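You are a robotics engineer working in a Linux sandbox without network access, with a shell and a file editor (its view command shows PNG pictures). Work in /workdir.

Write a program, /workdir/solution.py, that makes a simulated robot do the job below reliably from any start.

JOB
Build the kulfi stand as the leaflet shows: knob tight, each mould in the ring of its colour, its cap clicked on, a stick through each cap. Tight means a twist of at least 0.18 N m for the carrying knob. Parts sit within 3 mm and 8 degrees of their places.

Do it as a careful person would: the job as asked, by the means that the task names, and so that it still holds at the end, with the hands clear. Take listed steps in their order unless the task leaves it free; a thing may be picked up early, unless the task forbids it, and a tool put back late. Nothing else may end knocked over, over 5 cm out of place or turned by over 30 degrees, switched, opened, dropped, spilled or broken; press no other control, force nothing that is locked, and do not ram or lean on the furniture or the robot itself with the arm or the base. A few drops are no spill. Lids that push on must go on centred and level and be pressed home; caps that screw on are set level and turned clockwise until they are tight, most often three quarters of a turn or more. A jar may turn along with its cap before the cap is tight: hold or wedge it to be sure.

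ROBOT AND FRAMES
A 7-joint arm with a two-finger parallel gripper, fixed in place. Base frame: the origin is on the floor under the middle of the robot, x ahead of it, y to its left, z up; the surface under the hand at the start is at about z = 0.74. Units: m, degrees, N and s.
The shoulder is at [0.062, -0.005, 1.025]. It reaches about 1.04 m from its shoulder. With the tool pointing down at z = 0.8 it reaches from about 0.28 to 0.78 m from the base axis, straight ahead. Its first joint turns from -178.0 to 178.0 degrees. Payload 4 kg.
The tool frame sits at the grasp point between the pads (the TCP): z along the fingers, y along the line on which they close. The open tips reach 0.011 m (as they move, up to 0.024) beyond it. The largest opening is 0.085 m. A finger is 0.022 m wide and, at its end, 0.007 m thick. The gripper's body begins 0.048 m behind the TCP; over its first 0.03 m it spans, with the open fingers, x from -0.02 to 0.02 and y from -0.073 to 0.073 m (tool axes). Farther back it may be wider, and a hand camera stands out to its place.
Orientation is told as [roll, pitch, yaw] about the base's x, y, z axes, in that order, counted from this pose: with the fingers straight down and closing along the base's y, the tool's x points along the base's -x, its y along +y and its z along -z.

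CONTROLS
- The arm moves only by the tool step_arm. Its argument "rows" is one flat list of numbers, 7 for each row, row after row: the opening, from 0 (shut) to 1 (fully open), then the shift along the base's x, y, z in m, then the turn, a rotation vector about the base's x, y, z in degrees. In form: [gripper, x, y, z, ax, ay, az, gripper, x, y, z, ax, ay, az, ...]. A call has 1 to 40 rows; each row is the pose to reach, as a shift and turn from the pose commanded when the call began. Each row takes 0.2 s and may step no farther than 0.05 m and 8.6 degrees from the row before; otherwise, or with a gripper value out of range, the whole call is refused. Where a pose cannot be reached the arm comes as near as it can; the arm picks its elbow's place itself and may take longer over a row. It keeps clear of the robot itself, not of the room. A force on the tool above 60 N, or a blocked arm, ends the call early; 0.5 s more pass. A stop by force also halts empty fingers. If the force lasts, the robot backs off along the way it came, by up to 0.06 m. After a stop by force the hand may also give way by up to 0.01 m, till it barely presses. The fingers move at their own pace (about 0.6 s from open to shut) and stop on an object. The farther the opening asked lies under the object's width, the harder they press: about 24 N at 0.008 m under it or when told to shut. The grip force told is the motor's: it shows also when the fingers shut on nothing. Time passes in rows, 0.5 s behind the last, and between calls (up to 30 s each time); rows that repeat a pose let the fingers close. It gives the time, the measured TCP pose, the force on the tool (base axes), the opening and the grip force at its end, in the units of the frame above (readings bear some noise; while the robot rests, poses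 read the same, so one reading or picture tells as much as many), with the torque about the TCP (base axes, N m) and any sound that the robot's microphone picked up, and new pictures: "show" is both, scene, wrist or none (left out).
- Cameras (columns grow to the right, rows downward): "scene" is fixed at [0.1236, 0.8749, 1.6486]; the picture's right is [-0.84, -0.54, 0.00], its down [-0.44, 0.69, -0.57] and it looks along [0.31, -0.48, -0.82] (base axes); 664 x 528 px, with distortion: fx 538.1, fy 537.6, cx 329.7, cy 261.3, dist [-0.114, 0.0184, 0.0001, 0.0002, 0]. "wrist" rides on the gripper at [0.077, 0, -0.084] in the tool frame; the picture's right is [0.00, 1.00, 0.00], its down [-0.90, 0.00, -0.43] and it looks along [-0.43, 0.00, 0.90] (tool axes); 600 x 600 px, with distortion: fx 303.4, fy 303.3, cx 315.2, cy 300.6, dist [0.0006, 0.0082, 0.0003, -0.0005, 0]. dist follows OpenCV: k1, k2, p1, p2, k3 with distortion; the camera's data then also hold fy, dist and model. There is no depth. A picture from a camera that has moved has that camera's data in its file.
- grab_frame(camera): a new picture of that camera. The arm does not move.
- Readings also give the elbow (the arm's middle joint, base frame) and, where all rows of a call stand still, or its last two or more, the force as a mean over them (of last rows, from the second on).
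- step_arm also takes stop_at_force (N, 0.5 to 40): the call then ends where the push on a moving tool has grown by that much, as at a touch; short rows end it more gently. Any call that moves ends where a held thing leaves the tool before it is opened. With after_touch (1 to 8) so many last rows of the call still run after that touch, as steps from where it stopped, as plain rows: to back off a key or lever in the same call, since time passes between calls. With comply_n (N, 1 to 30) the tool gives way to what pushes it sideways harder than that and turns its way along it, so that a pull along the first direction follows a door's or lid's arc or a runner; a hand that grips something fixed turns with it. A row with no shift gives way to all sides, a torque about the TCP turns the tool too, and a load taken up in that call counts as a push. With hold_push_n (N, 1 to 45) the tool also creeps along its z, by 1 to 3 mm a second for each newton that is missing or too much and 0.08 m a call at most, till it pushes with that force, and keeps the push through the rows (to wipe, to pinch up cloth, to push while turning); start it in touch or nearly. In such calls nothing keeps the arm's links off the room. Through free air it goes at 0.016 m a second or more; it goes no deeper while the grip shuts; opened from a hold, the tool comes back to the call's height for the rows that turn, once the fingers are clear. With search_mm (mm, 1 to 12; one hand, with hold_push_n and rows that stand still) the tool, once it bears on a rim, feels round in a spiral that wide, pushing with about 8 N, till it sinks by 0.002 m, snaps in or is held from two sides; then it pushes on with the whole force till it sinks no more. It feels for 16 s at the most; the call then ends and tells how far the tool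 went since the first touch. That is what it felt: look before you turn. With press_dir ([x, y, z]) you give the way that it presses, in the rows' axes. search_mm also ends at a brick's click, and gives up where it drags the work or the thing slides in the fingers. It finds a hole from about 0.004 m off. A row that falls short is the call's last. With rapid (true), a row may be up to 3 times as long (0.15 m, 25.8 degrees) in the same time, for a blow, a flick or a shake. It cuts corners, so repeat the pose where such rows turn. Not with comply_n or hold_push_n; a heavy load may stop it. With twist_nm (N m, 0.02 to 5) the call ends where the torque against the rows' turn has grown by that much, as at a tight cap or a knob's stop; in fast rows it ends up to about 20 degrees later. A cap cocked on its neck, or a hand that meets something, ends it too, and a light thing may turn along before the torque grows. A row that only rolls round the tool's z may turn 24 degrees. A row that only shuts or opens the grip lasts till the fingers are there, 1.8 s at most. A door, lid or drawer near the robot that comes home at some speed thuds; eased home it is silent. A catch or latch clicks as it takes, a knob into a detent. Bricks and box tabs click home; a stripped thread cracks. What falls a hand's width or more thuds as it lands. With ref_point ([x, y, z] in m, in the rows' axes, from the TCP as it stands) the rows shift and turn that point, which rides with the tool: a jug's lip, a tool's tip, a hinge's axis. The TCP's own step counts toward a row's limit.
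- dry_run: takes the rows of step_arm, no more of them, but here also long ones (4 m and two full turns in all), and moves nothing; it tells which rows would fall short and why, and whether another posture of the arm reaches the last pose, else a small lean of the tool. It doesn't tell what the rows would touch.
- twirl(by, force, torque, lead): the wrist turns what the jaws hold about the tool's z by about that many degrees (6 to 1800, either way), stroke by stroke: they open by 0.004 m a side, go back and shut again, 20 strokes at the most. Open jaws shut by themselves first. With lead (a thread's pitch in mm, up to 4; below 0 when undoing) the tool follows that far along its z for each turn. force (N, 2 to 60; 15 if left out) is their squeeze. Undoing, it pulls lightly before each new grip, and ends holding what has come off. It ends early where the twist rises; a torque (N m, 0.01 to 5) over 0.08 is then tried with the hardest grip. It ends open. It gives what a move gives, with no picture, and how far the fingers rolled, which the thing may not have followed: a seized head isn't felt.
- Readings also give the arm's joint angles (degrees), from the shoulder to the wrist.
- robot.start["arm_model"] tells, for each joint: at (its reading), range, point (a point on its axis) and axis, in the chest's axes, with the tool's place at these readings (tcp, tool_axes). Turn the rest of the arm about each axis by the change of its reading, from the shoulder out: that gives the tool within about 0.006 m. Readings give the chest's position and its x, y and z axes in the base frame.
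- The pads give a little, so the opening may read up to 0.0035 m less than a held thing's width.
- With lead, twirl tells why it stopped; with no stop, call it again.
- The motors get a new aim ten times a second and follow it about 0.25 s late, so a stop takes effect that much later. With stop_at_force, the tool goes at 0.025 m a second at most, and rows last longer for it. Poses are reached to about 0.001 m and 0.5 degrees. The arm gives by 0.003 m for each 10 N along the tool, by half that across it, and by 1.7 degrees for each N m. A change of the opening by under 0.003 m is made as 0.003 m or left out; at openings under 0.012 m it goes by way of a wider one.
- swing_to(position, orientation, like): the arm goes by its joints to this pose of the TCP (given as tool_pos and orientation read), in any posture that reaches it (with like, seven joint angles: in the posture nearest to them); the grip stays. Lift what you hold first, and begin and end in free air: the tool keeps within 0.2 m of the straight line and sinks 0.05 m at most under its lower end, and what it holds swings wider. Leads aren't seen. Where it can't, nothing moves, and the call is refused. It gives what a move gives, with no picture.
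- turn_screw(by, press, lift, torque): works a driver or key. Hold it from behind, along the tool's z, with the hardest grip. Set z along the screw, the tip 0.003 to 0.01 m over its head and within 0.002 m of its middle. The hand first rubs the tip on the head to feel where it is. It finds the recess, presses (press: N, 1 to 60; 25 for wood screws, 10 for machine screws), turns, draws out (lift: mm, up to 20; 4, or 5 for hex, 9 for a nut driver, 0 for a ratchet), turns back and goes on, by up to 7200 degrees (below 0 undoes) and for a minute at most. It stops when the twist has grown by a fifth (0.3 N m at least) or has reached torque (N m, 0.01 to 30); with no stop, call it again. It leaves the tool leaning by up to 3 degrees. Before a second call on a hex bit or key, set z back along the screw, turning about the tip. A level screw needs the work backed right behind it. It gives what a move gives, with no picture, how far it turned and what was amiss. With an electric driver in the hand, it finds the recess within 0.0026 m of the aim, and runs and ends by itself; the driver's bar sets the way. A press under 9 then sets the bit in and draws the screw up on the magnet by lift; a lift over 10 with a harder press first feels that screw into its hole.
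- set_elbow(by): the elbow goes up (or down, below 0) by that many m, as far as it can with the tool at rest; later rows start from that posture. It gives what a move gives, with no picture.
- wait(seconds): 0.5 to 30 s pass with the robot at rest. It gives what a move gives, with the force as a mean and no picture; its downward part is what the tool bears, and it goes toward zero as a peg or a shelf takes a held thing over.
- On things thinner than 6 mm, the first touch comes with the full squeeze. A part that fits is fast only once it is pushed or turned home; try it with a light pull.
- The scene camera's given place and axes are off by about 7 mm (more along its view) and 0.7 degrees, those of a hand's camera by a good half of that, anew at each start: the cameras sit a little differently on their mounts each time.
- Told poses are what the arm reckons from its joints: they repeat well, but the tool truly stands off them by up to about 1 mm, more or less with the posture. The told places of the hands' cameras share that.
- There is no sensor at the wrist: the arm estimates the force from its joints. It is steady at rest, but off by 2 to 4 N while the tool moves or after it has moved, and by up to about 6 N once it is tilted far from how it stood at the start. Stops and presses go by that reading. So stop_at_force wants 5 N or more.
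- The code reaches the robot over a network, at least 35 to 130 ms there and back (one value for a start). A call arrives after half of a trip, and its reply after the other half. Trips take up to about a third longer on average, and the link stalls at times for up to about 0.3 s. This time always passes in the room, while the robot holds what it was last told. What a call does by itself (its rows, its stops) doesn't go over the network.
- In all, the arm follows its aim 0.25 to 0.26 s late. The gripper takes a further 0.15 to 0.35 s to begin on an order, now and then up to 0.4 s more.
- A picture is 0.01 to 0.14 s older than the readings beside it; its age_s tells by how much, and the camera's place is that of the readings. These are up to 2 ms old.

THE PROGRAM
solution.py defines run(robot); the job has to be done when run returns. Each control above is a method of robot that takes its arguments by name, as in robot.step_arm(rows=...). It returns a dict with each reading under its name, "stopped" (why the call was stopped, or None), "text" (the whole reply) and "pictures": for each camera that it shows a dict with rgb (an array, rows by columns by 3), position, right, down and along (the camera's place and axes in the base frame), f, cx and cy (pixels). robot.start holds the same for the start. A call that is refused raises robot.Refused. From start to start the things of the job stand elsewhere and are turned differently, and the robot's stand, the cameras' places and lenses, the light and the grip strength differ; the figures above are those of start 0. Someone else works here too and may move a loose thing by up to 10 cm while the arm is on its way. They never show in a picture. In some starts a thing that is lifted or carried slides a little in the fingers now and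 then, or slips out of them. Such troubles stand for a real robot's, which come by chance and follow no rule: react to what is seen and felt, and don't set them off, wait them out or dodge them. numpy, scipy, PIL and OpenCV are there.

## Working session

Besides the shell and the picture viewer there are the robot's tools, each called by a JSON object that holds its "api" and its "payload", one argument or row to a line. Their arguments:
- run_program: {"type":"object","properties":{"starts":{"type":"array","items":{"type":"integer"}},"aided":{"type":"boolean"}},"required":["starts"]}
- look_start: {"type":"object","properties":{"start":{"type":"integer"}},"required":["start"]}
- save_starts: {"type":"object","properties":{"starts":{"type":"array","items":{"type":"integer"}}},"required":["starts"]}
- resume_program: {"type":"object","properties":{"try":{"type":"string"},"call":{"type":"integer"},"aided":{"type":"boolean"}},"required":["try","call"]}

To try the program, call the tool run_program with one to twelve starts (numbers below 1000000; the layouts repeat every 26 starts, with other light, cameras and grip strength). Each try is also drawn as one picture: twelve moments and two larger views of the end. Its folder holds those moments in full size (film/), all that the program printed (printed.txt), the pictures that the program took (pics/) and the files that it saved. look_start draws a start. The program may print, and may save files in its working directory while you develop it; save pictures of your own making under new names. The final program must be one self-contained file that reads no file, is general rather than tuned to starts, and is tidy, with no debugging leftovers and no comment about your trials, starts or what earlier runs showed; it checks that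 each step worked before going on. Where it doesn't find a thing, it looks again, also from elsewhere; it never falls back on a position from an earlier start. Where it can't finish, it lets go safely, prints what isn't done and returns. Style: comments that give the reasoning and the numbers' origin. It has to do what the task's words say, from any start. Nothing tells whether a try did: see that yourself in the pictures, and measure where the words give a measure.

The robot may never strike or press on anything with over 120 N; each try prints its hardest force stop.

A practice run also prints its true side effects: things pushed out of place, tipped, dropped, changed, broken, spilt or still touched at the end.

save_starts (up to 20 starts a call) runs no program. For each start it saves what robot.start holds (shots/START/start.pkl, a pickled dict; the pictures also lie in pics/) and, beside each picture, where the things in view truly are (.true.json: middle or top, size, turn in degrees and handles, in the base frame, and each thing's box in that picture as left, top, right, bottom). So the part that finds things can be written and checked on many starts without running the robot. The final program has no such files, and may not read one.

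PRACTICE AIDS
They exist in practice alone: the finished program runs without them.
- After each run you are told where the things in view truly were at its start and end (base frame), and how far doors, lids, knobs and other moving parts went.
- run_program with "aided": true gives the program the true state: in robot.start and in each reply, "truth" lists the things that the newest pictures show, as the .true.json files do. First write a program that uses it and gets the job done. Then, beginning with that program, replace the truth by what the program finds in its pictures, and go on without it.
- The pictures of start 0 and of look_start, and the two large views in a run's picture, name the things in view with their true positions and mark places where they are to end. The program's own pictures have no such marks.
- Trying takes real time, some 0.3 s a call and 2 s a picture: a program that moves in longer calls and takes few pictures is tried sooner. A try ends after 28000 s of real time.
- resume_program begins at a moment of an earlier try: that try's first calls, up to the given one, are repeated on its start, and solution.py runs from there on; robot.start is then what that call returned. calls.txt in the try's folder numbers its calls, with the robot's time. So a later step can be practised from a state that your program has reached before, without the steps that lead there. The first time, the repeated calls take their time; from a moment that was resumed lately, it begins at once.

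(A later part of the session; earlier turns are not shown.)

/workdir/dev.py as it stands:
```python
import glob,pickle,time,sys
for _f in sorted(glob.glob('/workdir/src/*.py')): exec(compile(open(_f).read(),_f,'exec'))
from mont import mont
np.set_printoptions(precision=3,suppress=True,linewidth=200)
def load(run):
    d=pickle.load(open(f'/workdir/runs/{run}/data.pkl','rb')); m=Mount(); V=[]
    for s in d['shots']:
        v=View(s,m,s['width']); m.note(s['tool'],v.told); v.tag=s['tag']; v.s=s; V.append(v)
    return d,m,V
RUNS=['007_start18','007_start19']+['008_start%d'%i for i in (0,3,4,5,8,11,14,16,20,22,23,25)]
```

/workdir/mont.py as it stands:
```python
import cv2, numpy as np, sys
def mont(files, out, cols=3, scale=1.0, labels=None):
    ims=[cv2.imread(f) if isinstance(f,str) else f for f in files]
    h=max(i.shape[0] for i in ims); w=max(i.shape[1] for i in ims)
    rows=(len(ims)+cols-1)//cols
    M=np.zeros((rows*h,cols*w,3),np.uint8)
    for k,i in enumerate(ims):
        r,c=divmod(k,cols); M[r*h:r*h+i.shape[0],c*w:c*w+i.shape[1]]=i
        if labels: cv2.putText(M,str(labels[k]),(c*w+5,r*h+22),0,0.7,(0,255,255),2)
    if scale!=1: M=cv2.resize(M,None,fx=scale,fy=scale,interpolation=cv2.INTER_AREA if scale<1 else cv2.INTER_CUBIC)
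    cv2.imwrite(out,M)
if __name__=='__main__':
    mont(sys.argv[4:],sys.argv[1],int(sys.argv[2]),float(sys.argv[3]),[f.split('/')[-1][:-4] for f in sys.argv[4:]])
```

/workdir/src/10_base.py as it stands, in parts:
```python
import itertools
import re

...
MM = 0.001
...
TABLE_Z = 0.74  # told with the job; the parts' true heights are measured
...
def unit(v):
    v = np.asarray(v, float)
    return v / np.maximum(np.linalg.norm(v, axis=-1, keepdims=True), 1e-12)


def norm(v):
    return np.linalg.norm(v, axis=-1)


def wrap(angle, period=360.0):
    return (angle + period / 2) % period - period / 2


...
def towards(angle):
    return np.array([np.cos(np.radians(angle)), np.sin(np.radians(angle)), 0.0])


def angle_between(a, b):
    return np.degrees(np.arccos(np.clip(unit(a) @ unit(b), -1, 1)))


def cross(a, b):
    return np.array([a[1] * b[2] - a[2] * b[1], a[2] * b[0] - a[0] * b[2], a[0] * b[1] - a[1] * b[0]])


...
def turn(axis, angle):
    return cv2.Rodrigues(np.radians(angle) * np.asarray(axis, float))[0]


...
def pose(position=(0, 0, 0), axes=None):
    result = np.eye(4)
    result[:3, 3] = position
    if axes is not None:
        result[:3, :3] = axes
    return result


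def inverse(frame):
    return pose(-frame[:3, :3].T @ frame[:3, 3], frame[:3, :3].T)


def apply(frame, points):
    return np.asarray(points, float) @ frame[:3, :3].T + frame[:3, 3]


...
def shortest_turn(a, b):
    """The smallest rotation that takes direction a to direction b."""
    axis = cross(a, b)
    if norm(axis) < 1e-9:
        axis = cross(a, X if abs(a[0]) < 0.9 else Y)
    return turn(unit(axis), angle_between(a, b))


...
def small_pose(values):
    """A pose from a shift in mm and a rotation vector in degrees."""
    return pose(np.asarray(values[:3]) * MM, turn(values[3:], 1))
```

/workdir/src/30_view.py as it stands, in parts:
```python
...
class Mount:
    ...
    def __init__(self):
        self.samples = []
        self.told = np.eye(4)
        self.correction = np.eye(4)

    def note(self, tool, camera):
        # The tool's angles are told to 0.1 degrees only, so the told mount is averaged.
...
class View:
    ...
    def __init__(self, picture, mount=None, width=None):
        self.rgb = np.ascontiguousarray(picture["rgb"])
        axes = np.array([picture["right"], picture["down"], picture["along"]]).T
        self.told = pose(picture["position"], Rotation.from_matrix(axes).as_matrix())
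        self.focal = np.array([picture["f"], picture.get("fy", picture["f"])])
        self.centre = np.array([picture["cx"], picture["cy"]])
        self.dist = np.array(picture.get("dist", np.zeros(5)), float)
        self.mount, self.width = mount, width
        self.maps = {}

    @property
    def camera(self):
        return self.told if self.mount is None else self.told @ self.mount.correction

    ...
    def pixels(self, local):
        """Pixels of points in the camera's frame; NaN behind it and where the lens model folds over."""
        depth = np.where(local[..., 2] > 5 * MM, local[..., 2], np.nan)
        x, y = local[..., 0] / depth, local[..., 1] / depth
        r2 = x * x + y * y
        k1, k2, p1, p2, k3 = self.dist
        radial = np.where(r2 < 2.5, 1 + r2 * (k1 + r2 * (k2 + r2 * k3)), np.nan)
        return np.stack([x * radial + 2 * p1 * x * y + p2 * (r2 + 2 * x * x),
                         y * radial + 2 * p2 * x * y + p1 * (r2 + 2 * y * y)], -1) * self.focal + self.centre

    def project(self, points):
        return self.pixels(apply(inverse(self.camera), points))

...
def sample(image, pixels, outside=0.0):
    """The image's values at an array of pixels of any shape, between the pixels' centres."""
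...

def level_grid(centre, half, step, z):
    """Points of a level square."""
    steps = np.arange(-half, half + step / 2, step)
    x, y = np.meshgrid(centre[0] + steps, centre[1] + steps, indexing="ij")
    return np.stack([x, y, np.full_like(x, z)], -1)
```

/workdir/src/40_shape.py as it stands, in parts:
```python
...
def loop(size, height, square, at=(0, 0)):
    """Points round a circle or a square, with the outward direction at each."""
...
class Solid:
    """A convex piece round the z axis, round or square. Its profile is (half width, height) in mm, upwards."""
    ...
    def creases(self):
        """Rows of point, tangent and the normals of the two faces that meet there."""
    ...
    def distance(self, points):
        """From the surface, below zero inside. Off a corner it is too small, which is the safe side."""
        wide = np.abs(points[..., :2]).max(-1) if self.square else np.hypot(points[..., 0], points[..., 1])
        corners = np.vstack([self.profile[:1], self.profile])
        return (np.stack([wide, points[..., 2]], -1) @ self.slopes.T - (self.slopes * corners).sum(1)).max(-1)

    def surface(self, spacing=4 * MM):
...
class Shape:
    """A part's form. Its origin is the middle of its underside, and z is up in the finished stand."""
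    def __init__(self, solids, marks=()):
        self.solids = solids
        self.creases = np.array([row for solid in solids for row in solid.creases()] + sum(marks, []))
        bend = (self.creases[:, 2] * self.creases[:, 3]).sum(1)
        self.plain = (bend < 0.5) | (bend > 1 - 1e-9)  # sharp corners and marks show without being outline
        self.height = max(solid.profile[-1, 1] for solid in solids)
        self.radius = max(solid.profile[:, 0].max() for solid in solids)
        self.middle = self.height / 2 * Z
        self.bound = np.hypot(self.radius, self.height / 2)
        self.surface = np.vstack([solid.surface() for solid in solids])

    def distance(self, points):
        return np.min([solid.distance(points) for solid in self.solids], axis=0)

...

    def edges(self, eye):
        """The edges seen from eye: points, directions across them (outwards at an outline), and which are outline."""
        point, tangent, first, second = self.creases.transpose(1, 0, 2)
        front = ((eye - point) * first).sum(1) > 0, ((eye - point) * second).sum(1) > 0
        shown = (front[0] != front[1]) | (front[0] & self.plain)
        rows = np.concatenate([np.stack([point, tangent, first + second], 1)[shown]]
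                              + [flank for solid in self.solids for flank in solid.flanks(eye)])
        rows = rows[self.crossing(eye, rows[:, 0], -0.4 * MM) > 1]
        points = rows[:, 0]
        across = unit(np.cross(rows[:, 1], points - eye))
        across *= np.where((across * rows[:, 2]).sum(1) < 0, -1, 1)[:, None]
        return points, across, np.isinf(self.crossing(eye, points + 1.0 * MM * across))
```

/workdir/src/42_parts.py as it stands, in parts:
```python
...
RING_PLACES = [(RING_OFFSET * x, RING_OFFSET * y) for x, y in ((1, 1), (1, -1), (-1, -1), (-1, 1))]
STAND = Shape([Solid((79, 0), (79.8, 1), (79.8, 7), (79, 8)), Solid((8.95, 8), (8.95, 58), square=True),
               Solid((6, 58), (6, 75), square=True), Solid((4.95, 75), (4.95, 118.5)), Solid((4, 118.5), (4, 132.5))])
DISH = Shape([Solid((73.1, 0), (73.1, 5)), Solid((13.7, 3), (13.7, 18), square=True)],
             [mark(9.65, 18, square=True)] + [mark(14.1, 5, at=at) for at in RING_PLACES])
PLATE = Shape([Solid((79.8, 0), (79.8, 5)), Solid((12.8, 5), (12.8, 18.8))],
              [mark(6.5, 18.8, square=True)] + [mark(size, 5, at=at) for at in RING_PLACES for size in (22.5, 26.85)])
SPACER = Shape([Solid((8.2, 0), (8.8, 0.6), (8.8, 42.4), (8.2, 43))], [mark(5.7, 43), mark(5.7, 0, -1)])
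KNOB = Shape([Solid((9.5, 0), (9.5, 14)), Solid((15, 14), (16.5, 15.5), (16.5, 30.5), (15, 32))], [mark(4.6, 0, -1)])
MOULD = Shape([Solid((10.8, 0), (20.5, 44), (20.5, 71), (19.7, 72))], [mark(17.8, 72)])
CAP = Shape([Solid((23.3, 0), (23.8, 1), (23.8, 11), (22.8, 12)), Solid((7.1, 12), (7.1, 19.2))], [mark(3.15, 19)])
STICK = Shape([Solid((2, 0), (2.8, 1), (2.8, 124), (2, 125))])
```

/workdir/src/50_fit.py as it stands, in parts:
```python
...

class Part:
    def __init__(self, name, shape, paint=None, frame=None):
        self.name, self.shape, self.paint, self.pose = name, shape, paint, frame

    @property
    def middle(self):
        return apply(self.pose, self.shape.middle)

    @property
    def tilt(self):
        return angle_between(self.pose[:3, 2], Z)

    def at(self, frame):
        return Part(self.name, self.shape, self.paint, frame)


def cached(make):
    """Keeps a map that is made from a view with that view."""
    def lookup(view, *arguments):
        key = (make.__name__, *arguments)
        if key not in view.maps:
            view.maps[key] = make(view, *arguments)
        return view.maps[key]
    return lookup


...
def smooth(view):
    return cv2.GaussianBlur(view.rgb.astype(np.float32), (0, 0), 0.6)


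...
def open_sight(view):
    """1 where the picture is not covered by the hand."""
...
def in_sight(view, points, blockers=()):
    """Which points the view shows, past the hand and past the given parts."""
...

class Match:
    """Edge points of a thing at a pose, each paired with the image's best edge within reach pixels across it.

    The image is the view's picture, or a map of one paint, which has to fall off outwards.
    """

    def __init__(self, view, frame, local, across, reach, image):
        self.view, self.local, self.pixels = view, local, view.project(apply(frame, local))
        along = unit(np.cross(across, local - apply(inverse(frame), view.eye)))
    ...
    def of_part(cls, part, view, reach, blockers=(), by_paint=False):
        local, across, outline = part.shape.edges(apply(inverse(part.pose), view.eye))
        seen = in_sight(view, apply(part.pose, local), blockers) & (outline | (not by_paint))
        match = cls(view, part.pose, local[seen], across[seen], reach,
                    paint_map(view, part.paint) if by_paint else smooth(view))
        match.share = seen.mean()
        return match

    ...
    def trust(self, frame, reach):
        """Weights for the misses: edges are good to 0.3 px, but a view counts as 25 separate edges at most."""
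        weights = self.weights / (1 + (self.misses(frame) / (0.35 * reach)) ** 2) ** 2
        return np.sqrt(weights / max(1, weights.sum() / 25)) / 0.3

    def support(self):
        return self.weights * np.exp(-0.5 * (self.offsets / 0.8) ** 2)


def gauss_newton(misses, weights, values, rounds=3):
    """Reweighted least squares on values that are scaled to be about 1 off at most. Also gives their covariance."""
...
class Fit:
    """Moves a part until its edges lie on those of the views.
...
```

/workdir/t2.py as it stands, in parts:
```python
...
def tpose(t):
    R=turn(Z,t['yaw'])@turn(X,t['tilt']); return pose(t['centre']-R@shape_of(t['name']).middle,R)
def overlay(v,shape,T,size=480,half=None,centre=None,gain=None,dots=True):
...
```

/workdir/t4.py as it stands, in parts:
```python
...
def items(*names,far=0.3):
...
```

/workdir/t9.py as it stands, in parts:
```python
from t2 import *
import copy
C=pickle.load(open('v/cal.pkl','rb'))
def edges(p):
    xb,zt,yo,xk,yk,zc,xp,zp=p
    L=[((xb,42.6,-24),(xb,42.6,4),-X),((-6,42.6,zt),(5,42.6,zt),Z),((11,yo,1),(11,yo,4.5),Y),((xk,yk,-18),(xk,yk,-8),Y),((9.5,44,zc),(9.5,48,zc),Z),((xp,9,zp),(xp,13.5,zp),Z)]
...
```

```bash
cd /workdir && python3 - <<'E'
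s=open('src/50_fit.py').read()
a=s.index('def cached(make):'); b=s.index('class Match:')
maps=s[a:b]
a0=s.index('class Part:')
s=s[:a0]+s[b:]
s=s.replace('paint_map(view, part.paint) if by_paint','paint_map(view, part.paints[0]) if by_paint')
open('src/50_fit.py','w').write(s)
open('src/46_maps.py','w').write('''# ---------------------------------------------------------------- maps made from a picture

# Hue (degrees), saturation and value of each paint, once the table's grey has been scaled to 1.
PAINTS = {"red": ((-15, 18), (0.3, 2), (0.1, 9)), "green": ((95, 150), (0.24, 2), (0.08, 9)),
          "blue": ((205, 245), (0.3, 2), (0.1, 9)), "yellow": ((30, 62), (0.25, 2), (0.15, 9)),
          "wood": ((22, 50), (0.24, 0.72), (0.3, 9)), "slate": ((195, 232), (0.11, 0.3), (0.25, 1.1)),
          "black": ((-60, 300), (0, 0.4), (0, 0.5)), "grey": ((-60, 300), (0, 0.2), (0.5, 9))}
EDGE_WAYS = 8  # directions that edges are sorted into


'''+maps+'''@cached
def hues(view):
    pixels = view.rgb[:340:4, ::4].reshape(-1, 3).astype(np.float32)
    greys = pixels[(np.ptp(pixels, axis=1) < 0.22 * pixels.max(1)) & (pixels.max(1) > 60)]
    if view.mount is not None and view.mount.grey is not None:
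        grey = view.mount.grey
    else:
        grey = np.median(greys, axis=0) if len(greys) else np.full(3, 125.0)
    view.grey = grey
    hsv = cv2.cvtColor(smooth(view) * np.float32([0.95, 1, 0.98] / grey), cv2.COLOR_RGB2HSV)  # the table is greenish
    hsv[..., 0] = (hsv[..., 0] + 60) % 360 - 60
    return hsv


@cached
def edge_ways(view):
    """For each pixel on an edge, the direction across it in steps of 180 / EDGE_WAYS degrees; elsewhere NaN."""
    soft = cv2.GaussianBlur(smooth(view), (0, 0), 0.6)
    dx, dy = cv2.Sobel(soft, cv2.CV_32F, 1, 0), cv2.Sobel(soft, cv2.CV_32F, 0, 1)
    edges = cv2.Canny(dx.astype(np.int16), dy.astype(np.int16), 20, 36, L2gradient=True) > 0
    double = np.arctan2(2 * (dx * dy).sum(2), (dx * dx - dy * dy).sum(2))
    return np.where(edges, double * EDGE_WAYS / (2 * np.pi), np.nan).astype(np.float16)


@cached
def edge_gaps(view):
    """For each direction, the distance to the nearest edge of that direction, in quarter pixels."""
    ways = edge_ways(view).astype(np.float32)
    return np.array([np.minimum(4 * gaps(np.abs(wrap(ways - way, EDGE_WAYS)) < 0.9), 255)
                     for way in range(EDGE_WAYS)], np.uint8)


def gaps(mask):
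    return np.minimum(cv2.distanceTransform(np.uint8(~mask), cv2.DIST_L2, 5), 120)


def painted(view, paint):
    if paint == "edge":
        return np.isfinite(edge_ways(view))
    hsv = hues(view)
    mask = cv2.inRange(hsv, *np.array(PAINTS[paint], float).T) > 0
    if paint == "yellow":  # wood is duller and redder; glare dulls the yellow, but leaves its hue
        mask &= hsv[..., 1] + 0.04 * (hsv[..., 0] - 34) > 0.78
    return cv2.medianBlur(np.uint8(mask), 3) > 0


def paint_map(view, paint):
    return cv2.GaussianBlur(np.float32(paint_gaps(view, paint) < 0), (0, 0), 1)


@cached
def paint_gaps(view, paint):
    """Pixels to the nearest of that paint; within it, less than zero by the way to its border."""
    mask = painted(view, paint)
    return np.int8(np.round(gaps(mask) - gaps(~mask)))
''')
s=open('src/30_view.py').read()
s=s.replace('''        self.correction = np.eye(4)
''','''        self.correction = np.eye(4)
        self.grey = None  # the table's colour as this camera shows it
''').replace('''        self.maps = {}
''','''        self.maps, self.grey = {}, None
''')
s+='''

def pick(image, pixels):
    """The image's values at the nearest pixels; the border's where they lie outside."""
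    cells = np.clip(np.nan_to_num(pixels) + 0.5, 0, np.array(image.shape[:-3:-1]) - 1).astype(np.int32)
    return image[..., cells[..., 1], cells[..., 0]]
'''
open('src/30_view.py','w').write(s)
s=open('src/42_parts.py').read()
s+='''HOLDER = Shape([Solid((9, 0), (9, 25))])  # the wooden socket that a stick waits in
COLOURS = ("blue", "green", "yellow", "red")  # the plate's rings, in the order of RING_PLACES


class Part:
    """A thing of the job. Seen from any side, each of its paints lies within paint_gap of its middle."""

    def __init__(self, name, shape, paints=("edge",), paint_gap=11 * MM):
        self.name, self.shape, self.paints, self.paint_gap = name, shape, paints, paint_gap
        self.pose = None

    @property
    def middle(self):
        return apply(self.pose, self.shape.middle)

    @property
    def tilt(self):
        return angle_between(self.pose[:3, 2], Z)

    @property
    def plain(self):
        """Whether it is of one colour all over."""
        return len(self.paints) == 1 and self.paints[0] != "edge"

    def at(self, frame):
        other = copy.copy(self)
        other.pose = frame
        return other


def parts_of_the_job():
    """By name, in the leaflet's order."""
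    parts = [Part("stand", STAND), Part("drip dish", DISH, ("slate",), 13 * MM),
             Part("holder plate", PLATE, COLOURS, 36 * MM), Part("spacer tube", SPACER),
             Part("knob", KNOB, ("black",), 1 * MM)]
    parts += [Part(f"{colour} mould", MOULD, (colour,), 1 * MM) for colour in COLOURS]
    parts += [Part(f"{colour} cap", CAP, (colour,), 1 * MM) for colour in COLOURS]
    parts += [Part(f"stick {number}", STICK, ("edge", "wood"), 4 * MM) for number in range(1, 5)]
    return {part.name: part for part in parts}
'''
open('src/42_parts.py','w').write(s)
s=open('src/10_base.py').read().replace('import itertools\n','import copy\nimport functools\nimport itertools\n')
open('src/10_base.py','w').write(s)
E
cat > src/55_search.py <<'E'
# ---------------------------------------------------------------- finding parts

PROBES = 48  # edge points in a template
SLANT_STEP = 4.0  # degrees between templates


@functools.cache
def templates(shape):
    """Edge points (from the middle) and tangents of the round pieces, for each angle between axis and sight."""
    rows = []
    for slant in np.radians(np.arange(SLANT_STEP / 2, 180, SLANT_STEP)):
        eye = shape.middle + 0.3 * np.array([np.sin(slant), 0, np.cos(slant)])
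        points, across, _ = shape.edges(eye, round_only=True)
        chosen = np.linspace(0, len(points) - 1, PROBES).astype(int)
        rows.append([points[chosen] - shape.middle, unit(np.cross(across, points - eye))[chosen]])
    return np.array(rows, np.float32)


def template_scores(part, views, middles, axes, slack):
    """For many guesses at once: the share of the part's edges that have a picture's edge within slack."""
    hits, counts = np.zeros(len(middles)), np.zeros(len(middles))
    for view, first in itertools.product(views, range(0, len(middles), 5000)):
        places = apply(inverse(view.camera), middles[first:first + 5000])
        shown = np.flatnonzero(pick(open_sight(view), view.pixels(places)) * (norm(places) < view.range))
        places, up = places[shown], axes[first + shown] @ view.camera[:3, :3]
        side = unit(np.cross(places, up))
        slants = np.degrees(np.arccos(np.clip(-(unit(places) * up).sum(1), -0.9999, 1)))
        frames = np.stack([np.cross(side, up), side, up], 1).astype(np.float32)
        points, tangents = (templates(part.shape)[(slants / SLANT_STEP).astype(int)] @ frames[:, None]).swapaxes(0, 1)
        points += places[:, None].astype(np.float32)
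        pixels = view.pixels(points)
        along = tangents[..., :2] * points[..., 2:] - points[..., :2] * tangents[..., 2:]
        ways = np.round(np.arctan2(along[..., 0], -along[..., 1]) * (EDGE_WAYS / np.pi)).astype(int) % EDGE_WAYS
        cell = cells(view.rgb, pixels)
        allowed = 1.2 + slack * view.focal[0] / places[:, 2:]
        hit = np.maximum(1 - (edge_gaps(view)[(ways, *cell)] / (4 * allowed)) ** 2, 0)
        if part.plain:
            hit *= np.where(paint_gaps(view, part.paints[0])[cell] < allowed + 1, 1, 0.3)
        seen = open_sight(view)[cell]
        hits[first + shown] += (hit * seen).sum(1)
        counts[first + shown] += seen.sum(1)
    return hits / np.maximum(counts + 0.3 * PROBES, 1.8 * PROBES)  # one view alone proves little


def resting_axes(shape):
    """Where a loose part's axis may point: it stands, is propped on an edge, is upside down or lies."""
    def cone(tilt, count):
        return [turn(towards(way), tilt) @ Z for way in np.arange(count) * 360 / count]
    if shape is STICK:
        return [Z] + cone(90, 90)[:45]
    if shape is SPACER:
        return [Z] + cone(90, 20)[:10]
    if shape.radius > 50 * MM:
        return [Z] + (cone(9, 6) if shape is not STAND else [])
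    return [Z, -Z] + (cone(22, 6) + cone(160, 6) + cone(90, 12) if shape is CAP else cone(85, 20))


def likely_places(part, views, places):
    """Those of the places where most views that look there show the part's paints."""
    votes, counts = np.zeros(len(places)), np.zeros(len(places))
    for view in views:
        local = apply(inverse(view.camera), places).astype(np.float32)
        cell = cells(view.rgb, view.pixels(local))
        seen = open_sight(view)[cell] * (norm(local) < view.range)
        near = [paint_gaps(view, paint)[cell] * local[:, 2] / view.focal[0] < part.paint_gap for paint in part.paints]
        votes += seen * (np.mean(near, axis=0) > 0.7)
        counts += seen
    return places[(votes >= 2) & (votes > 0.6 * counts)]


def strongest(middles, scores, count, apart):
    """Indices of the best guesses that lie apart from each other."""
    left, chosen = np.argsort(-scores), []
    while len(left) and len(chosen) < count:
        chosen.append(left[0])
        left = left[norm(middles[left] - middles[left[0]]) > apart]
    return chosen


def rough_poses(part, views, region, others, count, axes=None, highest=TABLE_Z + 20 * MM):
    """The best guesses at the part's pose, with its underside between the table and highest.

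    Every place and way of resting is scored; the best are then jittered and scored ever more strictly.
    """
    shape, rng = part.shape, np.random.default_rng(0)
    step = 6 * MM if shape.radius > 50 * MM else 4 * MM if part.plain else 3 * MM
    axes = np.array(resting_axes(shape) if axes is None else axes)
    depths = -((shape.surface - shape.middle) @ np.c_[norm(axes[:, :2]), 0 * axes[:, 2], axes[:, 2]].T).min(0)
    levels = np.arange(TABLE_Z + depths.min(), highest + depths.max(), 5 * MM)
    resting = (levels[:, None] - depths > TABLE_Z - 3 * MM) & (levels[:, None] - depths < highest)
    middles, ups = [np.zeros((0, 3))], [np.zeros((0, 3))]
    for z, fitting in zip(levels[resting.any(1)], resting[resting.any(1)]):
        places = likely_places(part, views, region.grid(step, z))
        for other in others:
            places = places[other.shape.distance(apply(inverse(other.pose), places)) > 0]
        middles.append(np.repeat(places, fitting.sum(), axis=0))
        ups.append(np.tile(axes[fitting], (len(places), 1)))
    middles, ups = np.vstack(middles), np.vstack(ups)
    scores = template_scores(part, views, middles, ups, step)
    STAT.append(len(middles))
    chosen = strongest(middles, scores, 8 * count + 8, 1.2 * step)
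    middles, ups, scores = middles[chosen], ups[chosen], scores[chosen]
    for size in step * np.array([0.8, 0.6, 0.45, 0.3, 0.2]) if chosen else ():
        jitter = rng.normal(0, 0.7 * size, (2, len(middles), 60, 3)) * (np.arange(60) > 0)[:, None]
        middles, ups = middles[:, None] + jitter[0], unit(ups[:, None] + 1.5 * jitter[1] / shape.bound)
        scores = template_scores(part, views, middles.reshape(-1, 3), ups.reshape(-1, 3), size).reshape(-1, 60)
        best = np.arange(len(scores)), scores.argmax(1)
        middles, ups, scores = middles[best], ups[best], scores[best]
    return [(pose(middles[i] - shape.height / 2 * ups[i], shortest_turn(Z, ups[i])), scores[i])
            for i in strongest(middles, scores, count, 12 * MM)]


class Region:
    """A rectangle of the table: a level frame and the half sizes along its x and y."""

    def __init__(self, frame, half):
        self.frame, self.half = frame, np.array(half)

    def grid(self, step, z):
        x, y = np.meshgrid(*[np.arange(-half, half + step / 2, step) for half in self.half])
        return apply(self.frame, np.c_[x.ravel(), y.ravel(), np.full(x.size, z - self.frame[2, 3])])
E
python3 - <<'E'
s=open('/workdir/src/30_view.py').read()
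a=s.index('def level_grid')
s=s[:a]+'''def cells(image, pixels):
    """Rows and columns of the nearest pixels; the border's where they lie outside."""
    nearest = np.clip(np.nan_to_num(pixels) + 0.5, 0, np.float32(image.shape[1::-1]) - 1).astype(np.int32)
    return nearest[..., 1], nearest[..., 0]


def pick(image, pixels):
    return image[cells(image, pixels)]
'''
s=s.replace('''        self.maps, self.grey = {}, None
''','''        self.maps, self.grey = {}, None
        self.range = self.focal[0] * 1.9 * MM  # farther off, a pixel is too coarse for the small parts
''').replace("k1, k2, p1, p2, k3 = self.dist","k1, k2, p1, p2, k3 = self.dist.tolist()")
open('/workdir/src/30_view.py','w').write(s)
s=open('/workdir/src/40_shape.py').read()
s=s.replace("def edges(self, eye):","def edges(self, eye, round_only=False):").replace('''(front[0] & self.plain)
''','''(front[0] & self.plain)
        if round_only:
            shown &= self.round
''').replace('''        self.height = max(''','''        centred = np.abs((self.creases[:, 0] * self.creases[:, 1]).sum(1)) < 1e-9
        self.round = ndimage.binary_opening(centred, np.ones(5))  # those that look the same at any spin
        self.height = max(''')
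open('/workdir/src/40_shape.py','w').write(s)
E
cat >> dev.py <<'E'
STAT=[]
NAMES={'kulfi stand':'stand','carrying knob':'knob','bamboo stick':'stick 1'}
def myname(n): return NAMES.get(n,n.replace('mould cap','cap'))
E
cat > t12.py <<'E'
from dev import *
C=pickle.load(open('v/cal2.pkl','rb'))
for r in ['008_start'+a for a in sys.argv[1:]]:
    d,m,V=load(r); m.correction=small_pose(C[r])
    for v in V: hues(v); v.maps.pop(('hues',))
    m.grey=np.median([v.grey for v in V],0)
    P=parts_of_the_job(); R=Region(d['area']@pose([0,-.05,0]),(.35,.65)); known=[]
    for n,p in P.items():
        if n in('stick 2','stick 3','stick 4'): continue
        t0=time.time(); G=rough_poses(p,V,R,[],6 if 'stick' in n else 3,[Z] if p.shape in(STICK,SPACER) else None)
        T=[t for t in d['truth'] if myname(t['name'])==n]
        print(r[9:],'%-13s'%n,STAT[-1],'%.1fs'%(time.time()-t0),' | '.join('%.2f e%.0f t%.0f'%(s,min([norm(p.at(g).middle-t['centre'])/MM for t in T]+[999]),p.at(g).tilt) for g,s in G),[t['tilt'] for t in T][:1],flush=True)
E
python3 t12.py 5 > v/o1 & python3 t12.py 16 > v/o2; wait; cat v/o1 v/o2
```

```text
5 stand         26912 1.9s 0.73 e1 t0 | 0.56 e337 t3 | 0.40 e242 t8 [0]
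5 drip dish     39404 2.1s 0.81 e1 t1 [0]
5 holder plate  10335 1.2s 0.79 e1 t1 | 0.44 e15 t10 [0]
5 spacer tube   104485 4.9s 0.71 e1 t1 | 0.51 e54 t0 | 0.46 e72 t4 [0]
5 knob          20906 1.0s 0.64 e1 t178 | 0.31 e718 t61 [180]
5 blue mould    56734 2.1s 0.68 e1 t0 | 0.34 e393 t92 | 0.33 e391 t76 [0]
5 green mould   21056 1.4s 0.64 e1 t1 | 0.30 e615 t84 | 0.29 e155 t168 [0]
5 yellow mould  28094 1.7s 0.79 e1 t78 | 0.29 e343 t170 [78]
5 red mould     25504 1.6s 0.71 e1 t1 | 0.34 e14 t170 | 0.23 e161 t172 [0]
5 blue cap      69056 2.6s 0.84 e999 t178 | 0.35 e999 t84 | 0.32 e999 t92 []
5 green cap     25170 1.5s 0.81 e7 t178 [0]
5 yellow cap    35148 1.8s 0.80 e7 t158 | 0.33 e354 t93 | 0.29 e543 t14 [23]
5 red cap       30902 1.9s 0.86 e8 t178 | 0.32 e187 t93 | 0.30 e164 t159 [0]
5 stick 1       8509 2.1s 0.52 e1 t1 | 0.51 e2 t1 | 0.49 e1 t1 | 0.47 e1 t0 | 0.36 e14 t1 [0]
16 stand         27854 1.8s 0.62 e1 t1 | 0.40 e245 t5 | 0.37 e258 t3 [0]
16 drip dish     39717 1.9s 0.80 e1 t1 [0]
16 holder plate  13002 1.1s 0.82 e0 t5 [5]
16 spacer tube   111688 5.6s 0.58 e1 t0 | 0.44 e88 t4 | 0.42 e411 t11 [0]
16 knob          19172 1.4s 0.69 e1 t178 | 0.32 e710 t81 | 0.32 e716 t61 [180]
16 blue mould    49756 2.0s 0.64 e1 t0 | 0.30 e300 t84 | 0.30 e347 t6 [0]
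16 green mould   24136 1.5s 0.73 e1 t1 | 0.31 e25 t174 | 0.31 e652 t83 [0]
16 yellow mould  28180 1.8s 0.74 e0 t78 | 0.41 e18 t99 [77]
16 red mould     20904 1.4s 0.76 e0 t0 | 0.27 e18 t176 | 0.22 e146 t172 [0]
16 blue cap      60790 2.3s 0.84 e999 t179 | 0.40 e999 t110 | 0.38 e999 t81 []
16 green cap     29098 1.5s 0.76 e8 t176 [0]
16 yellow cap    35178 1.8s 0.68 e8 t165 | 0.29 e367 t9 [19]
16 red cap       25298 1.7s 0.75 e8 t178 | 0.33 e203 t29 [0]
16 stick 1       8499 2.0s 0.50 e2 t0 | 0.49 e1 t1 | 0.47 e1 t0 | 0.44 e6 t1 [0]
```

```bash
cd /workdir && python3 - <<'E'
s=open('src/55_search.py').read()
s=s.replace('''for each angle between axis and sight."""
    rows = []''','''for each angle between axis and sight.

    Also how much each template counts: one with more edges explains more of a picture.
    """
    rows, lengths = [], []''')
s=s.replace('''    return np.array(rows, np.float32)
''','''        lengths.append(len(points))
    return np.array(rows, np.float32), np.array(lengths) / max(lengths)
''')
s=s.replace('''the share of the part's edges that have a picture's edge within slack."""
''','''how far the share of edges that are met within slack lies above chance."""
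    table, worth = templates(part.shape)
''')
s=s.replace('''slants = np.degrees(np.arccos(np.clip(-(unit(places) * up).sum(1), -0.9999, 1)))''','''slants = (np.degrees(np.arccos(np.clip(-(unit(places) * up).sum(1), -0.9999, 1))) / SLANT_STEP).astype(int)''')
s=s.replace("(templates(part.shape)[(slants / SLANT_STEP).astype(int)] @","(table[slants] @").replace("+= (hit * seen).sum(1)","+= ((hit - CHANCE) * seen).sum(1) * worth[slants]")
s=s.replace("SLANT_STEP = 4.0","CHANCE = 0.25  # share of a template that fits clutter\nSLANT_STEP = 4.0")
s+='''

def best_spin(part, views, others):
    """The pose turned about its axis so that square sides, dimples and coloured rings lie where they show."""
    def score(frame):
        matches = [Match.of_part(part.at(frame), view, 2, others) for view in views]
        return sum((match.support(1.2) - CHANCE).sum() for match in matches)

    def turned(frame, angles):
        return [frame @ pose(axes=turn(Z, angle)) for angle in angles]

    best = max(turned(part.pose, range(0, 90, 4)), key=score)
    if part.shape is PLATE:
        best = max(turned(best, range(0, 360, 90)), key=lambda frame: paint_share(part.at(frame), views, others))
    return best


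def paint_share(part, views, others=()):
    """How much of what should have the part's paint does."""
    if part.shape is PLATE:
        patches = [(colour, loop(24.7 * MM, 5 * MM, False, np.array(at) * MM)[0])
                   for colour, at in zip(COLOURS, RING_PLACES)]
    elif part.shape is SPACER:  # its side mirrors what is around, but its ends are grey
        patches = [("grey", loop(7.2 * MM, SPACER.height * (part.pose[2, 2] > 0), False)[0])]
    elif part.shape is STAND:
        patches = [("grey", loop(50 * MM, 8 * MM, False)[0])]
    else:
        patches = [(part.paints[-1], part.shape.middle + 0.75 * (part.shape.surface[::5] - part.shape.middle))]
    found = [np.zeros(0)]
    for view, (paint, points) in itertools.product(views, patches):
        points = apply(part.pose, points)
        found.append(pick(paint_gaps(view, paint), view.project(points[in_sight(view, points, others)])) <= 1)
    return np.concatenate(found).sum() / (sum(map(len, found)) + 1)


def showing(part, views, count=6):
    """The nearest views that show some of the part."""
    points = apply(part.pose, part.shape.surface[::len(part.shape.surface) // 30])
    views = [view for view in views if norm(view.eye - part.middle) < view.range and in_sight(view, points).mean() > 0.3]
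    return sorted(views, key=lambda view: norm(view.eye - part.middle))[:count]


def find(part, views, region, others, **search):
    """The fit of the best guess that holds up, or None."""
    for frame, score in rough_poses(part, views, region, others, 3, **search):
        guess = part.at(frame)
        near = showing(guess, views)
        if score < 0.08 or len(near) < 2:
            continue
        if part.shape.keyed:
            guess = Fit(guess, near, (3, 3, 3, 3, 3, 0), (3, 2), others).part
            guess = guess.at(best_spin(guess, near[:4], others))
        fit = Fit(guess, near, (3, 3, 3, 4, 4, 4 * part.shape.keyed), (3, 2, 1.5), others, axes=guess.pose[:3, :3])
        fit.score, fit.paint = score, paint_share(fit.part, near, others)
        yield fit
'''
open('src/55_search.py','w').write(s)
s=open('src/50_fit.py').read()
s=s.replace('''    def support(self):
        return self.weights * np.exp(-0.5 * (self.offsets / 0.8) ** 2)''','''    def support(self, slack=0.8):
        return self.weights * np.exp(-0.5 * (self.offsets / slack) ** 2)''')
open('src/50_fit.py','w').write(s)
s=open('src/40_shape.py').read()
s=s.replace('''        self.height = max(''','''        self.keyed = not self.round.all()
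        self.height = max(''')
open('src/40_shape.py','w').write(s)
E
cat > src/58_calib.py <<'E'
# ---------------------------------------------------------------- calibrating the wrist camera

# The open hand's outline as the camera sees it, for the finger on the +y side: each edge's two ends in the
# tool's frame (mm) and the way out across it. Pad's back edge, tip, flank and corner, finger's back, palm.
HAND_EDGES = (((-11, 42.6, -24), (-11, 42.6, 4), -X), ((-6, 42.6, 10.75), (5, 42.6, 10.75), Z),
              ((11, 48.97, 1), (11, 48.97, 4.5), Y), ((9.5, 44, 9.22), (9.5, 48, 9.22), Z),
              ((8.3, 55.05, -18), (8.3, 55.05, -8), Y), ((10.8, 9, -49.18), (10.8, 13.5, -49.18), Z))
MOUNT_SPREAD = np.array([4, 4, 4, 0.4, 0.4, 0.4])  # mm and degrees, as told


class Calibration:
    """The mount is told some 4 mm off, and the parts fit to 0.5 mm.

    The hand's own outline tells where the camera sits; the parts, seen from many sides, tell how it is turned.
    """

    def __init__(self, views):
        self.mount = views[0].mount
        self.view = copy.copy(views[0])  # of many pictures merged, only the hand stays dark
        self.view.rgb, self.view.maps = np.percentile([view.rgb for view in views], 70, axis=0), {}
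        sides = list(itertools.product(HAND_EDGES, ((1, 1, 1), (1, -1, 1))))
        self.points = np.vstack([np.linspace(a, b, 8) * side * MM for (a, b, _), side in sides])
        self.across = np.repeat([out * side for (_, _, out), side in sides], 8, axis=0)

        brightness = smooth(self.view).max(2)
        dark = brightness < 0.68 * np.median(brightness[300:450, 250:380])  # against the gap between the fingers
        outside = gaps(dark) - gaps(~dark)

        def misses(shift):
            self.mount.correction = small_pose([*shift, 0, 0, 0])
            return sample(outside, self.view.project(apply(self.view.tool, self.points)))

        shift = np.zeros(3)
        for _ in range(10):
            slopes = np.array([misses(shift + 0.3 * step) - misses(shift) for step in np.eye(3)]) / 0.3
            shift = shift - np.linalg.lstsq(slopes.T, misses(shift), rcond=None)[0]
        self.values = np.r_[shift, 0, 0, 0] / MOUNT_SPREAD
        self.refine([], [])

    def refine(self, views, parts):
        """Fits the mount and the parts' poses together."""
        def poses(x):
            self.mount.correction = small_pose(x[:6] * MOUNT_SPREAD)
            return [part.pose @ small_pose(3 * own) for part, own in zip(parts, x[6:].reshape(-1, 6))] + [self.view.tool]

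        values = np.r_[self.values, np.zeros(6 * len(parts))]
        for reach in (3, 2, 1.5):
            groups = [[Match.of_part(part.at(frame), view, reach, [other for other in parts if other is not part])
                       for view in showing(part, views)] for part, frame in zip(parts, poses(values))]
            # The hand's outline is free of the arm's own errors, so it counts as much as all the parts.
            groups.append([Match(self.view, self.view.tool, self.points, self.across, reach, smooth(self.view))])
            weights = [1] * len(parts) + [np.sqrt(1 + 2 * len(parts))]
            values, _ = gauss_newton(
                lambda x: np.concatenate([m.misses(frame) for group, frame in zip(groups, poses(x)) for m in group]),
                lambda x: np.concatenate([weight * m.trust(frame, reach)
                                          for group, frame, weight in zip(groups, poses(x), weights) for m in group]),
                values, 2)
        self.values = values[:6]
        for part, frame in zip(parts, poses(values)):
            part.pose = frame
E
cat > t12.py <<'E'
from dev import *
C=pickle.load(open('v/cal2.pkl','rb'))
for r in ['008_start'+a for a in sys.argv[1:]]:
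    t0=time.time(); d,m,V=load(r); cal=Calibration(V); x0=cal.values*MOUNT_SPREAD
    for v in V: hues(v); v.maps.pop(('hues',))
    m.grey=np.median([v.grey for v in V],0)
    P=parts_of_the_job(); R=Region(d['area']@pose([0,-.05,0]),(.35,.65)); known=[]; out=[]
    for n in sorted(P,key=lambda n:(P[n].shape is SPACER,P[n].shape is STICK,P[n].shape is STAND)):
        p=P[n]
        if n=='stick 1': cal.refine(V,known); print(r,x0-C[r],cal.values*MOUNT_SPREAD-C[r])
        G=list(find(p,V,R,known,axes=[Z] if p.shape in(STICK,SPACER) else None))
        T=[t for t in d['truth'] if myname(t['name'])[:5]==n[:5] and (myname(t['name'])==n or 'stick' in n)]
        for k,f in enumerate(G): out.append((r,n,k,f.score,f.support,f.paint,f.seen,min([norm(f.part.middle-t['centre'])/MM for t in T]+[999]),f.part.tilt,T[0]['tilt'] if T else -1))
        if G:
            p.pose=G[0].pose; known.append(p)
            if p.shape is STICK: known.append(Part('holder',HOLDER).at(pose([*p.pose[:2,3],.75])))
        else: print(r,n,'MISSING',[apply(inverse(d['area']),t['centre']) for t in T])
    print(r,round(time.time()-t0),'s',flush=True)
    pickle.dump((out,cal.values*MOUNT_SPREAD,{n:p.pose for n,p in P.items()}),open(f'v/det_{r}.pkl','wb'))
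E
cat > t13.py <<'E'
from dev import *
O=[o for f in sorted(glob.glob('v/det_*.pkl')) for o in pickle.load(open(f,'rb'))[0]]
cls=lambda n:'stick' if 'stick' in n else n.split()[-1]
for c in sorted({cls(o[1]) for o in O}):
    g=np.array([o[3:] for o in O if cls(o[1])==c and o[2]==0 and o[7]<4]); b=np.array([o[3:] for o in O if cls(o[1])==c and o[2]>0 and o[7]>10]).reshape(-1,7)
    print('%-7s'%c,len(g),'true min',g[:,:4].min(0).round(2),'err max %.1f'%g[:,4].max(),'tilt err %.1f'%np.abs(g[:,5]-g[:,6]).max(),'| false',len(b),b[np.argsort(-b[:,1])[:3],:3].round(2).tolist())
for o in O:
    if o[2]==0 and (4<=o[7]<999 or o[7]==999 and (o[8]>5 or o[4]<.6) or o[7]<4 and abs(o[8]-o[9])>4): print(o[:2],np.round(o[3:],2))
E
export OMP_NUM_THREADS=1 OPENBLAS_NUM_THREADS=1; python3 t12.py 0 3 4 5 8 11 > v/o1 2>&1 & python3 t12.py 14 16 20 22 23 25 > v/o2 2>&1; wait; cat v/o1 v/o2; python3 t13.py
```

```text
008_start0 [-0.247 -0.446 -0.11  -0.244  0.103 -0.031] [-0.072 -0.09  -0.085 -0.03   0.024  0.001]
008_start0 30 s
008_start3 [-0.278 -0.404 -0.141 -0.174  0.109 -0.039] [ 0.117 -0.165 -0.123 -0.05  -0.035  0.04 ]
008_start3 28 s
008_start4 [-0.257 -0.414 -0.157 -0.181  0.113 -0.016] [-0.21  -0.209 -0.165 -0.075  0.078 -0.04 ]
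008_start4 29 s
008_start5 [ 0.146 -0.293 -0.139 -0.121 -0.076 -0.016] [-0.001 -0.053 -0.126  0.004 -0.023 -0.03 ]
008_start5 30 s
008_start8 [-0.024 -0.369 -0.091 -0.191  0.022  0.016] [ 0.347 -0.195 -0.043 -0.103 -0.14   0.068]
008_start8 26 s
008_start11 [ 0.183 -0.386 -0.135 -0.184 -0.106 -0.024] [ 0.046 -0.146 -0.171 -0.03  -0.042 -0.002]
008_start11 29 s
008_start14 [-0.169 -0.198 -0.122 -0.073  0.06  -0.044] [-0.011 -0.3   -0.112 -0.138 -0.002 -0.02 ]
008_start14 30 s
008_start16 [ 0.326 -0.343 -0.131 -0.169 -0.122  0.04 ] [ 0.136 -0.1   -0.109 -0.027 -0.059 -0.032]
008_start16 28 s
008_start20 [ 0.601 -0.291 -0.189 -0.114 -0.24   0.072] [ 0.784 -0.083 -0.143 -0.011 -0.319  0.186]
008_start20 28 s
008_start22 [ 1.087 -0.525 -0.16  -0.278 -0.484  0.107] [ 0.578 -0.296 -0.167 -0.134 -0.239  0.06 ]
008_start22 27 s
008_start23 [-0.294 -0.269 -0.132 -0.126  0.127 -0.023] [-0.195 -0.138 -0.163 -0.043  0.082 -0.004]
008_start23 30 s
008_start25 [-0.053 -0.42  -0.123 -0.208  0.005 -0.054] [-0.15  -0.123 -0.091 -0.051  0.05  -0.038]
008_start25 30 s
cap     26 true min [0.27 0.44 0.85 3.56] err max 3.1 tilt err 6.6 | false 32 [[0.08, 0.54, 0.54], [0.11, 0.52, 0.49], [0.15, 0.47, 0.75]]
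dish    12 true min [0.44 0.53 0.93 2.48] err max 2.9 tilt err 2.8 | false 0 []
knob    12 true min [0.12 0.45 0.73 2.4 ] err max 2.8 tilt err 10.4 | false 5 [[0.08, 0.37, 0.58], [0.12, 0.36, 0.82], [0.1, 0.35, 0.93]]
mould   47 true min [0.28 0.5  0.84 2.9 ] err max 3.0 tilt err 3.4 | false 35 [[0.09, 0.49, 0.1], [0.17, 0.48, 0.98], [0.13, 0.47, 0.55]]
plate   11 true min [0.45 0.69 0.97 1.67] err max 2.4 tilt err 0.8 | false 6 [[0.28, 0.42, 0.46], [0.24, 0.4, 0.41], [0.29, 0.39, 0.37]]
stand   12 true min [0.34 0.48 0.9  3.39] err max 2.1 tilt err 0.4 | false 24 [[0.3, 0.43, 0.46], [0.16, 0.42, 0.83], [0.37, 0.42, 0.51]]
stick   41 true min [0.24 0.46 0.98 1.21] err max 3.3 tilt err 1.4 | false 3 [[0.22, 0.51, 1.0], [0.22, 0.51, 1.0], [0.22, 0.51, 1.0]]
tube    12 true min [0.28 0.55 0.92 3.09] err max 2.0 tilt err 1.7 | false 24 [[0.29, 0.6, 0.0], [0.19, 0.58, 0.07], [0.21, 0.55, 0.0]]
('008_start0', 'knob') [0.12 0.49 0.73 4.63 0.48 7.32 0.  ]
('008_start0', 'blue cap') [  0.43   0.68   1.     5.88 999.   177.37  -1.  ]
('008_start0', 'red cap') [  0.43   0.64   1.     5.46   7.79 179.41   0.  ]
('008_start0', 'stick 1') [0.27 0.5  0.99 3.31 8.04 0.32 0.  ]
('008_start0', 'stick 3') [0.27 0.48 0.99 3.19 9.81 0.32 0.  ]
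('008_start11', 'knob') [0.16 0.62 0.86 5.   1.8  7.42 0.  ]
('008_start11', 'blue cap') [  0.44   0.71   1.     5.6  999.   179.33  -1.  ]
('008_start11', 'green cap') [  0.42   0.7    0.98   5.     7.5  179.12   0.  ]
('008_start11', 'red cap') [  0.44   0.68   1.     4.97   8.29 177.54   0.  ]
('008_start14', 'green mould') [ 0.37  0.73  1.    2.75  4.09 76.37 77.  ]
('008_start16', 'blue cap') [  0.48   0.82   1.     5.   999.   179.29  -1.  ]
('008_start16', 'stick 1') [0.29 0.62 1.   3.83 7.93 0.16 0.  ]
('008_start16', 'stick 3') [0.29 0.82 0.99 2.11 6.26 0.13 0.  ]
('008_start20', 'knob') [ 0.12  0.45  0.74  5.12  1.13 10.42  0.  ]
('008_start20', 'blue cap') [  0.47   0.82   1.     5.   999.   178.86  -1.  ]
('008_start22', 'knob') [0.14 0.51 0.75 4.77 2.82 4.91 0.  ]
('008_start22', 'blue cap') [  0.26   0.53   0.99   4.8  999.     2.59  -1.  ]
('008_start22', 'green cap') [  0.26   0.57   1.     6.     7.75 179.53   0.  ]
('008_start22', 'red cap') [0.27 0.44 1.   5.26 3.09 6.58 0.  ]
('008_start23', 'blue cap') [  0.48   0.88   1.     4.58 999.   179.26  -1.  ]
('008_start25', 'green cap') [  0.39   0.7    1.     5.7    7.07 179.48   0.  ]
('008_start3', 'holder plate') [  0.15   0.26   0.13   1.69 427.09   9.15  10.  ]
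('008_start3', 'green cap') [  0.39   0.74   1.     5.52   8.2  179.64   0.  ]
('008_start3', 'red cap') [  0.42   0.66   1.     6.     8.07 177.89   0.  ]
('008_start4', 'blue cap') [  0.47   0.79   1.     4.79 999.   178.9   -1.  ]
('008_start4', 'green cap') [  0.47   0.79   0.97   5.     7.81 178.07   0.  ]
('008_start4', 'yellow cap') [  0.47   0.75   0.98   3.93   7.3  178.18   0.  ]
('008_start4', 'red cap') [  0.46   0.65   1.     5.27   8.78 177.98   0.  ]
('008_start5', 'blue cap') [  0.5    0.85   1.     4.87 999.   178.49  -1.  ]
('008_start5', 'stick 2') [0.27 0.86 0.99 1.51 8.66 0.08 0.  ]
('008_start5', 'stick 3') [0.27 0.86 0.99 1.51 8.63 0.08 0.  ]
('008_start5', 'stick 4') [0.27 0.86 0.99 1.51 8.63 0.08 0.  ]
```

```bash
cd /workdir && cat > t14.py <<'E'
from t2 import *
C=pickle.load(open('v/cal2.pkl','rb')); ims=[]
for r in RUNS[:2]+['008_start8']:
    d,m,V=load(r); m.correction=small_pose(C[r]); t=[t for t in d['truth'] if 'knob' in t['name']][0]
    T=tpose(t) if r<'008' else pickle.load(open(f'v/det_{r}.pkl','rb'))[2]['knob']
    p=Part('k',KNOB).at(T)
    ims+=[overlay(v,KNOB,T,400,gain=2.6) for v in showing(p,V[:31],4)]
mont(ims,'v/a.png',4)
E
python3 t14.py
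```

```text
(no output)
```

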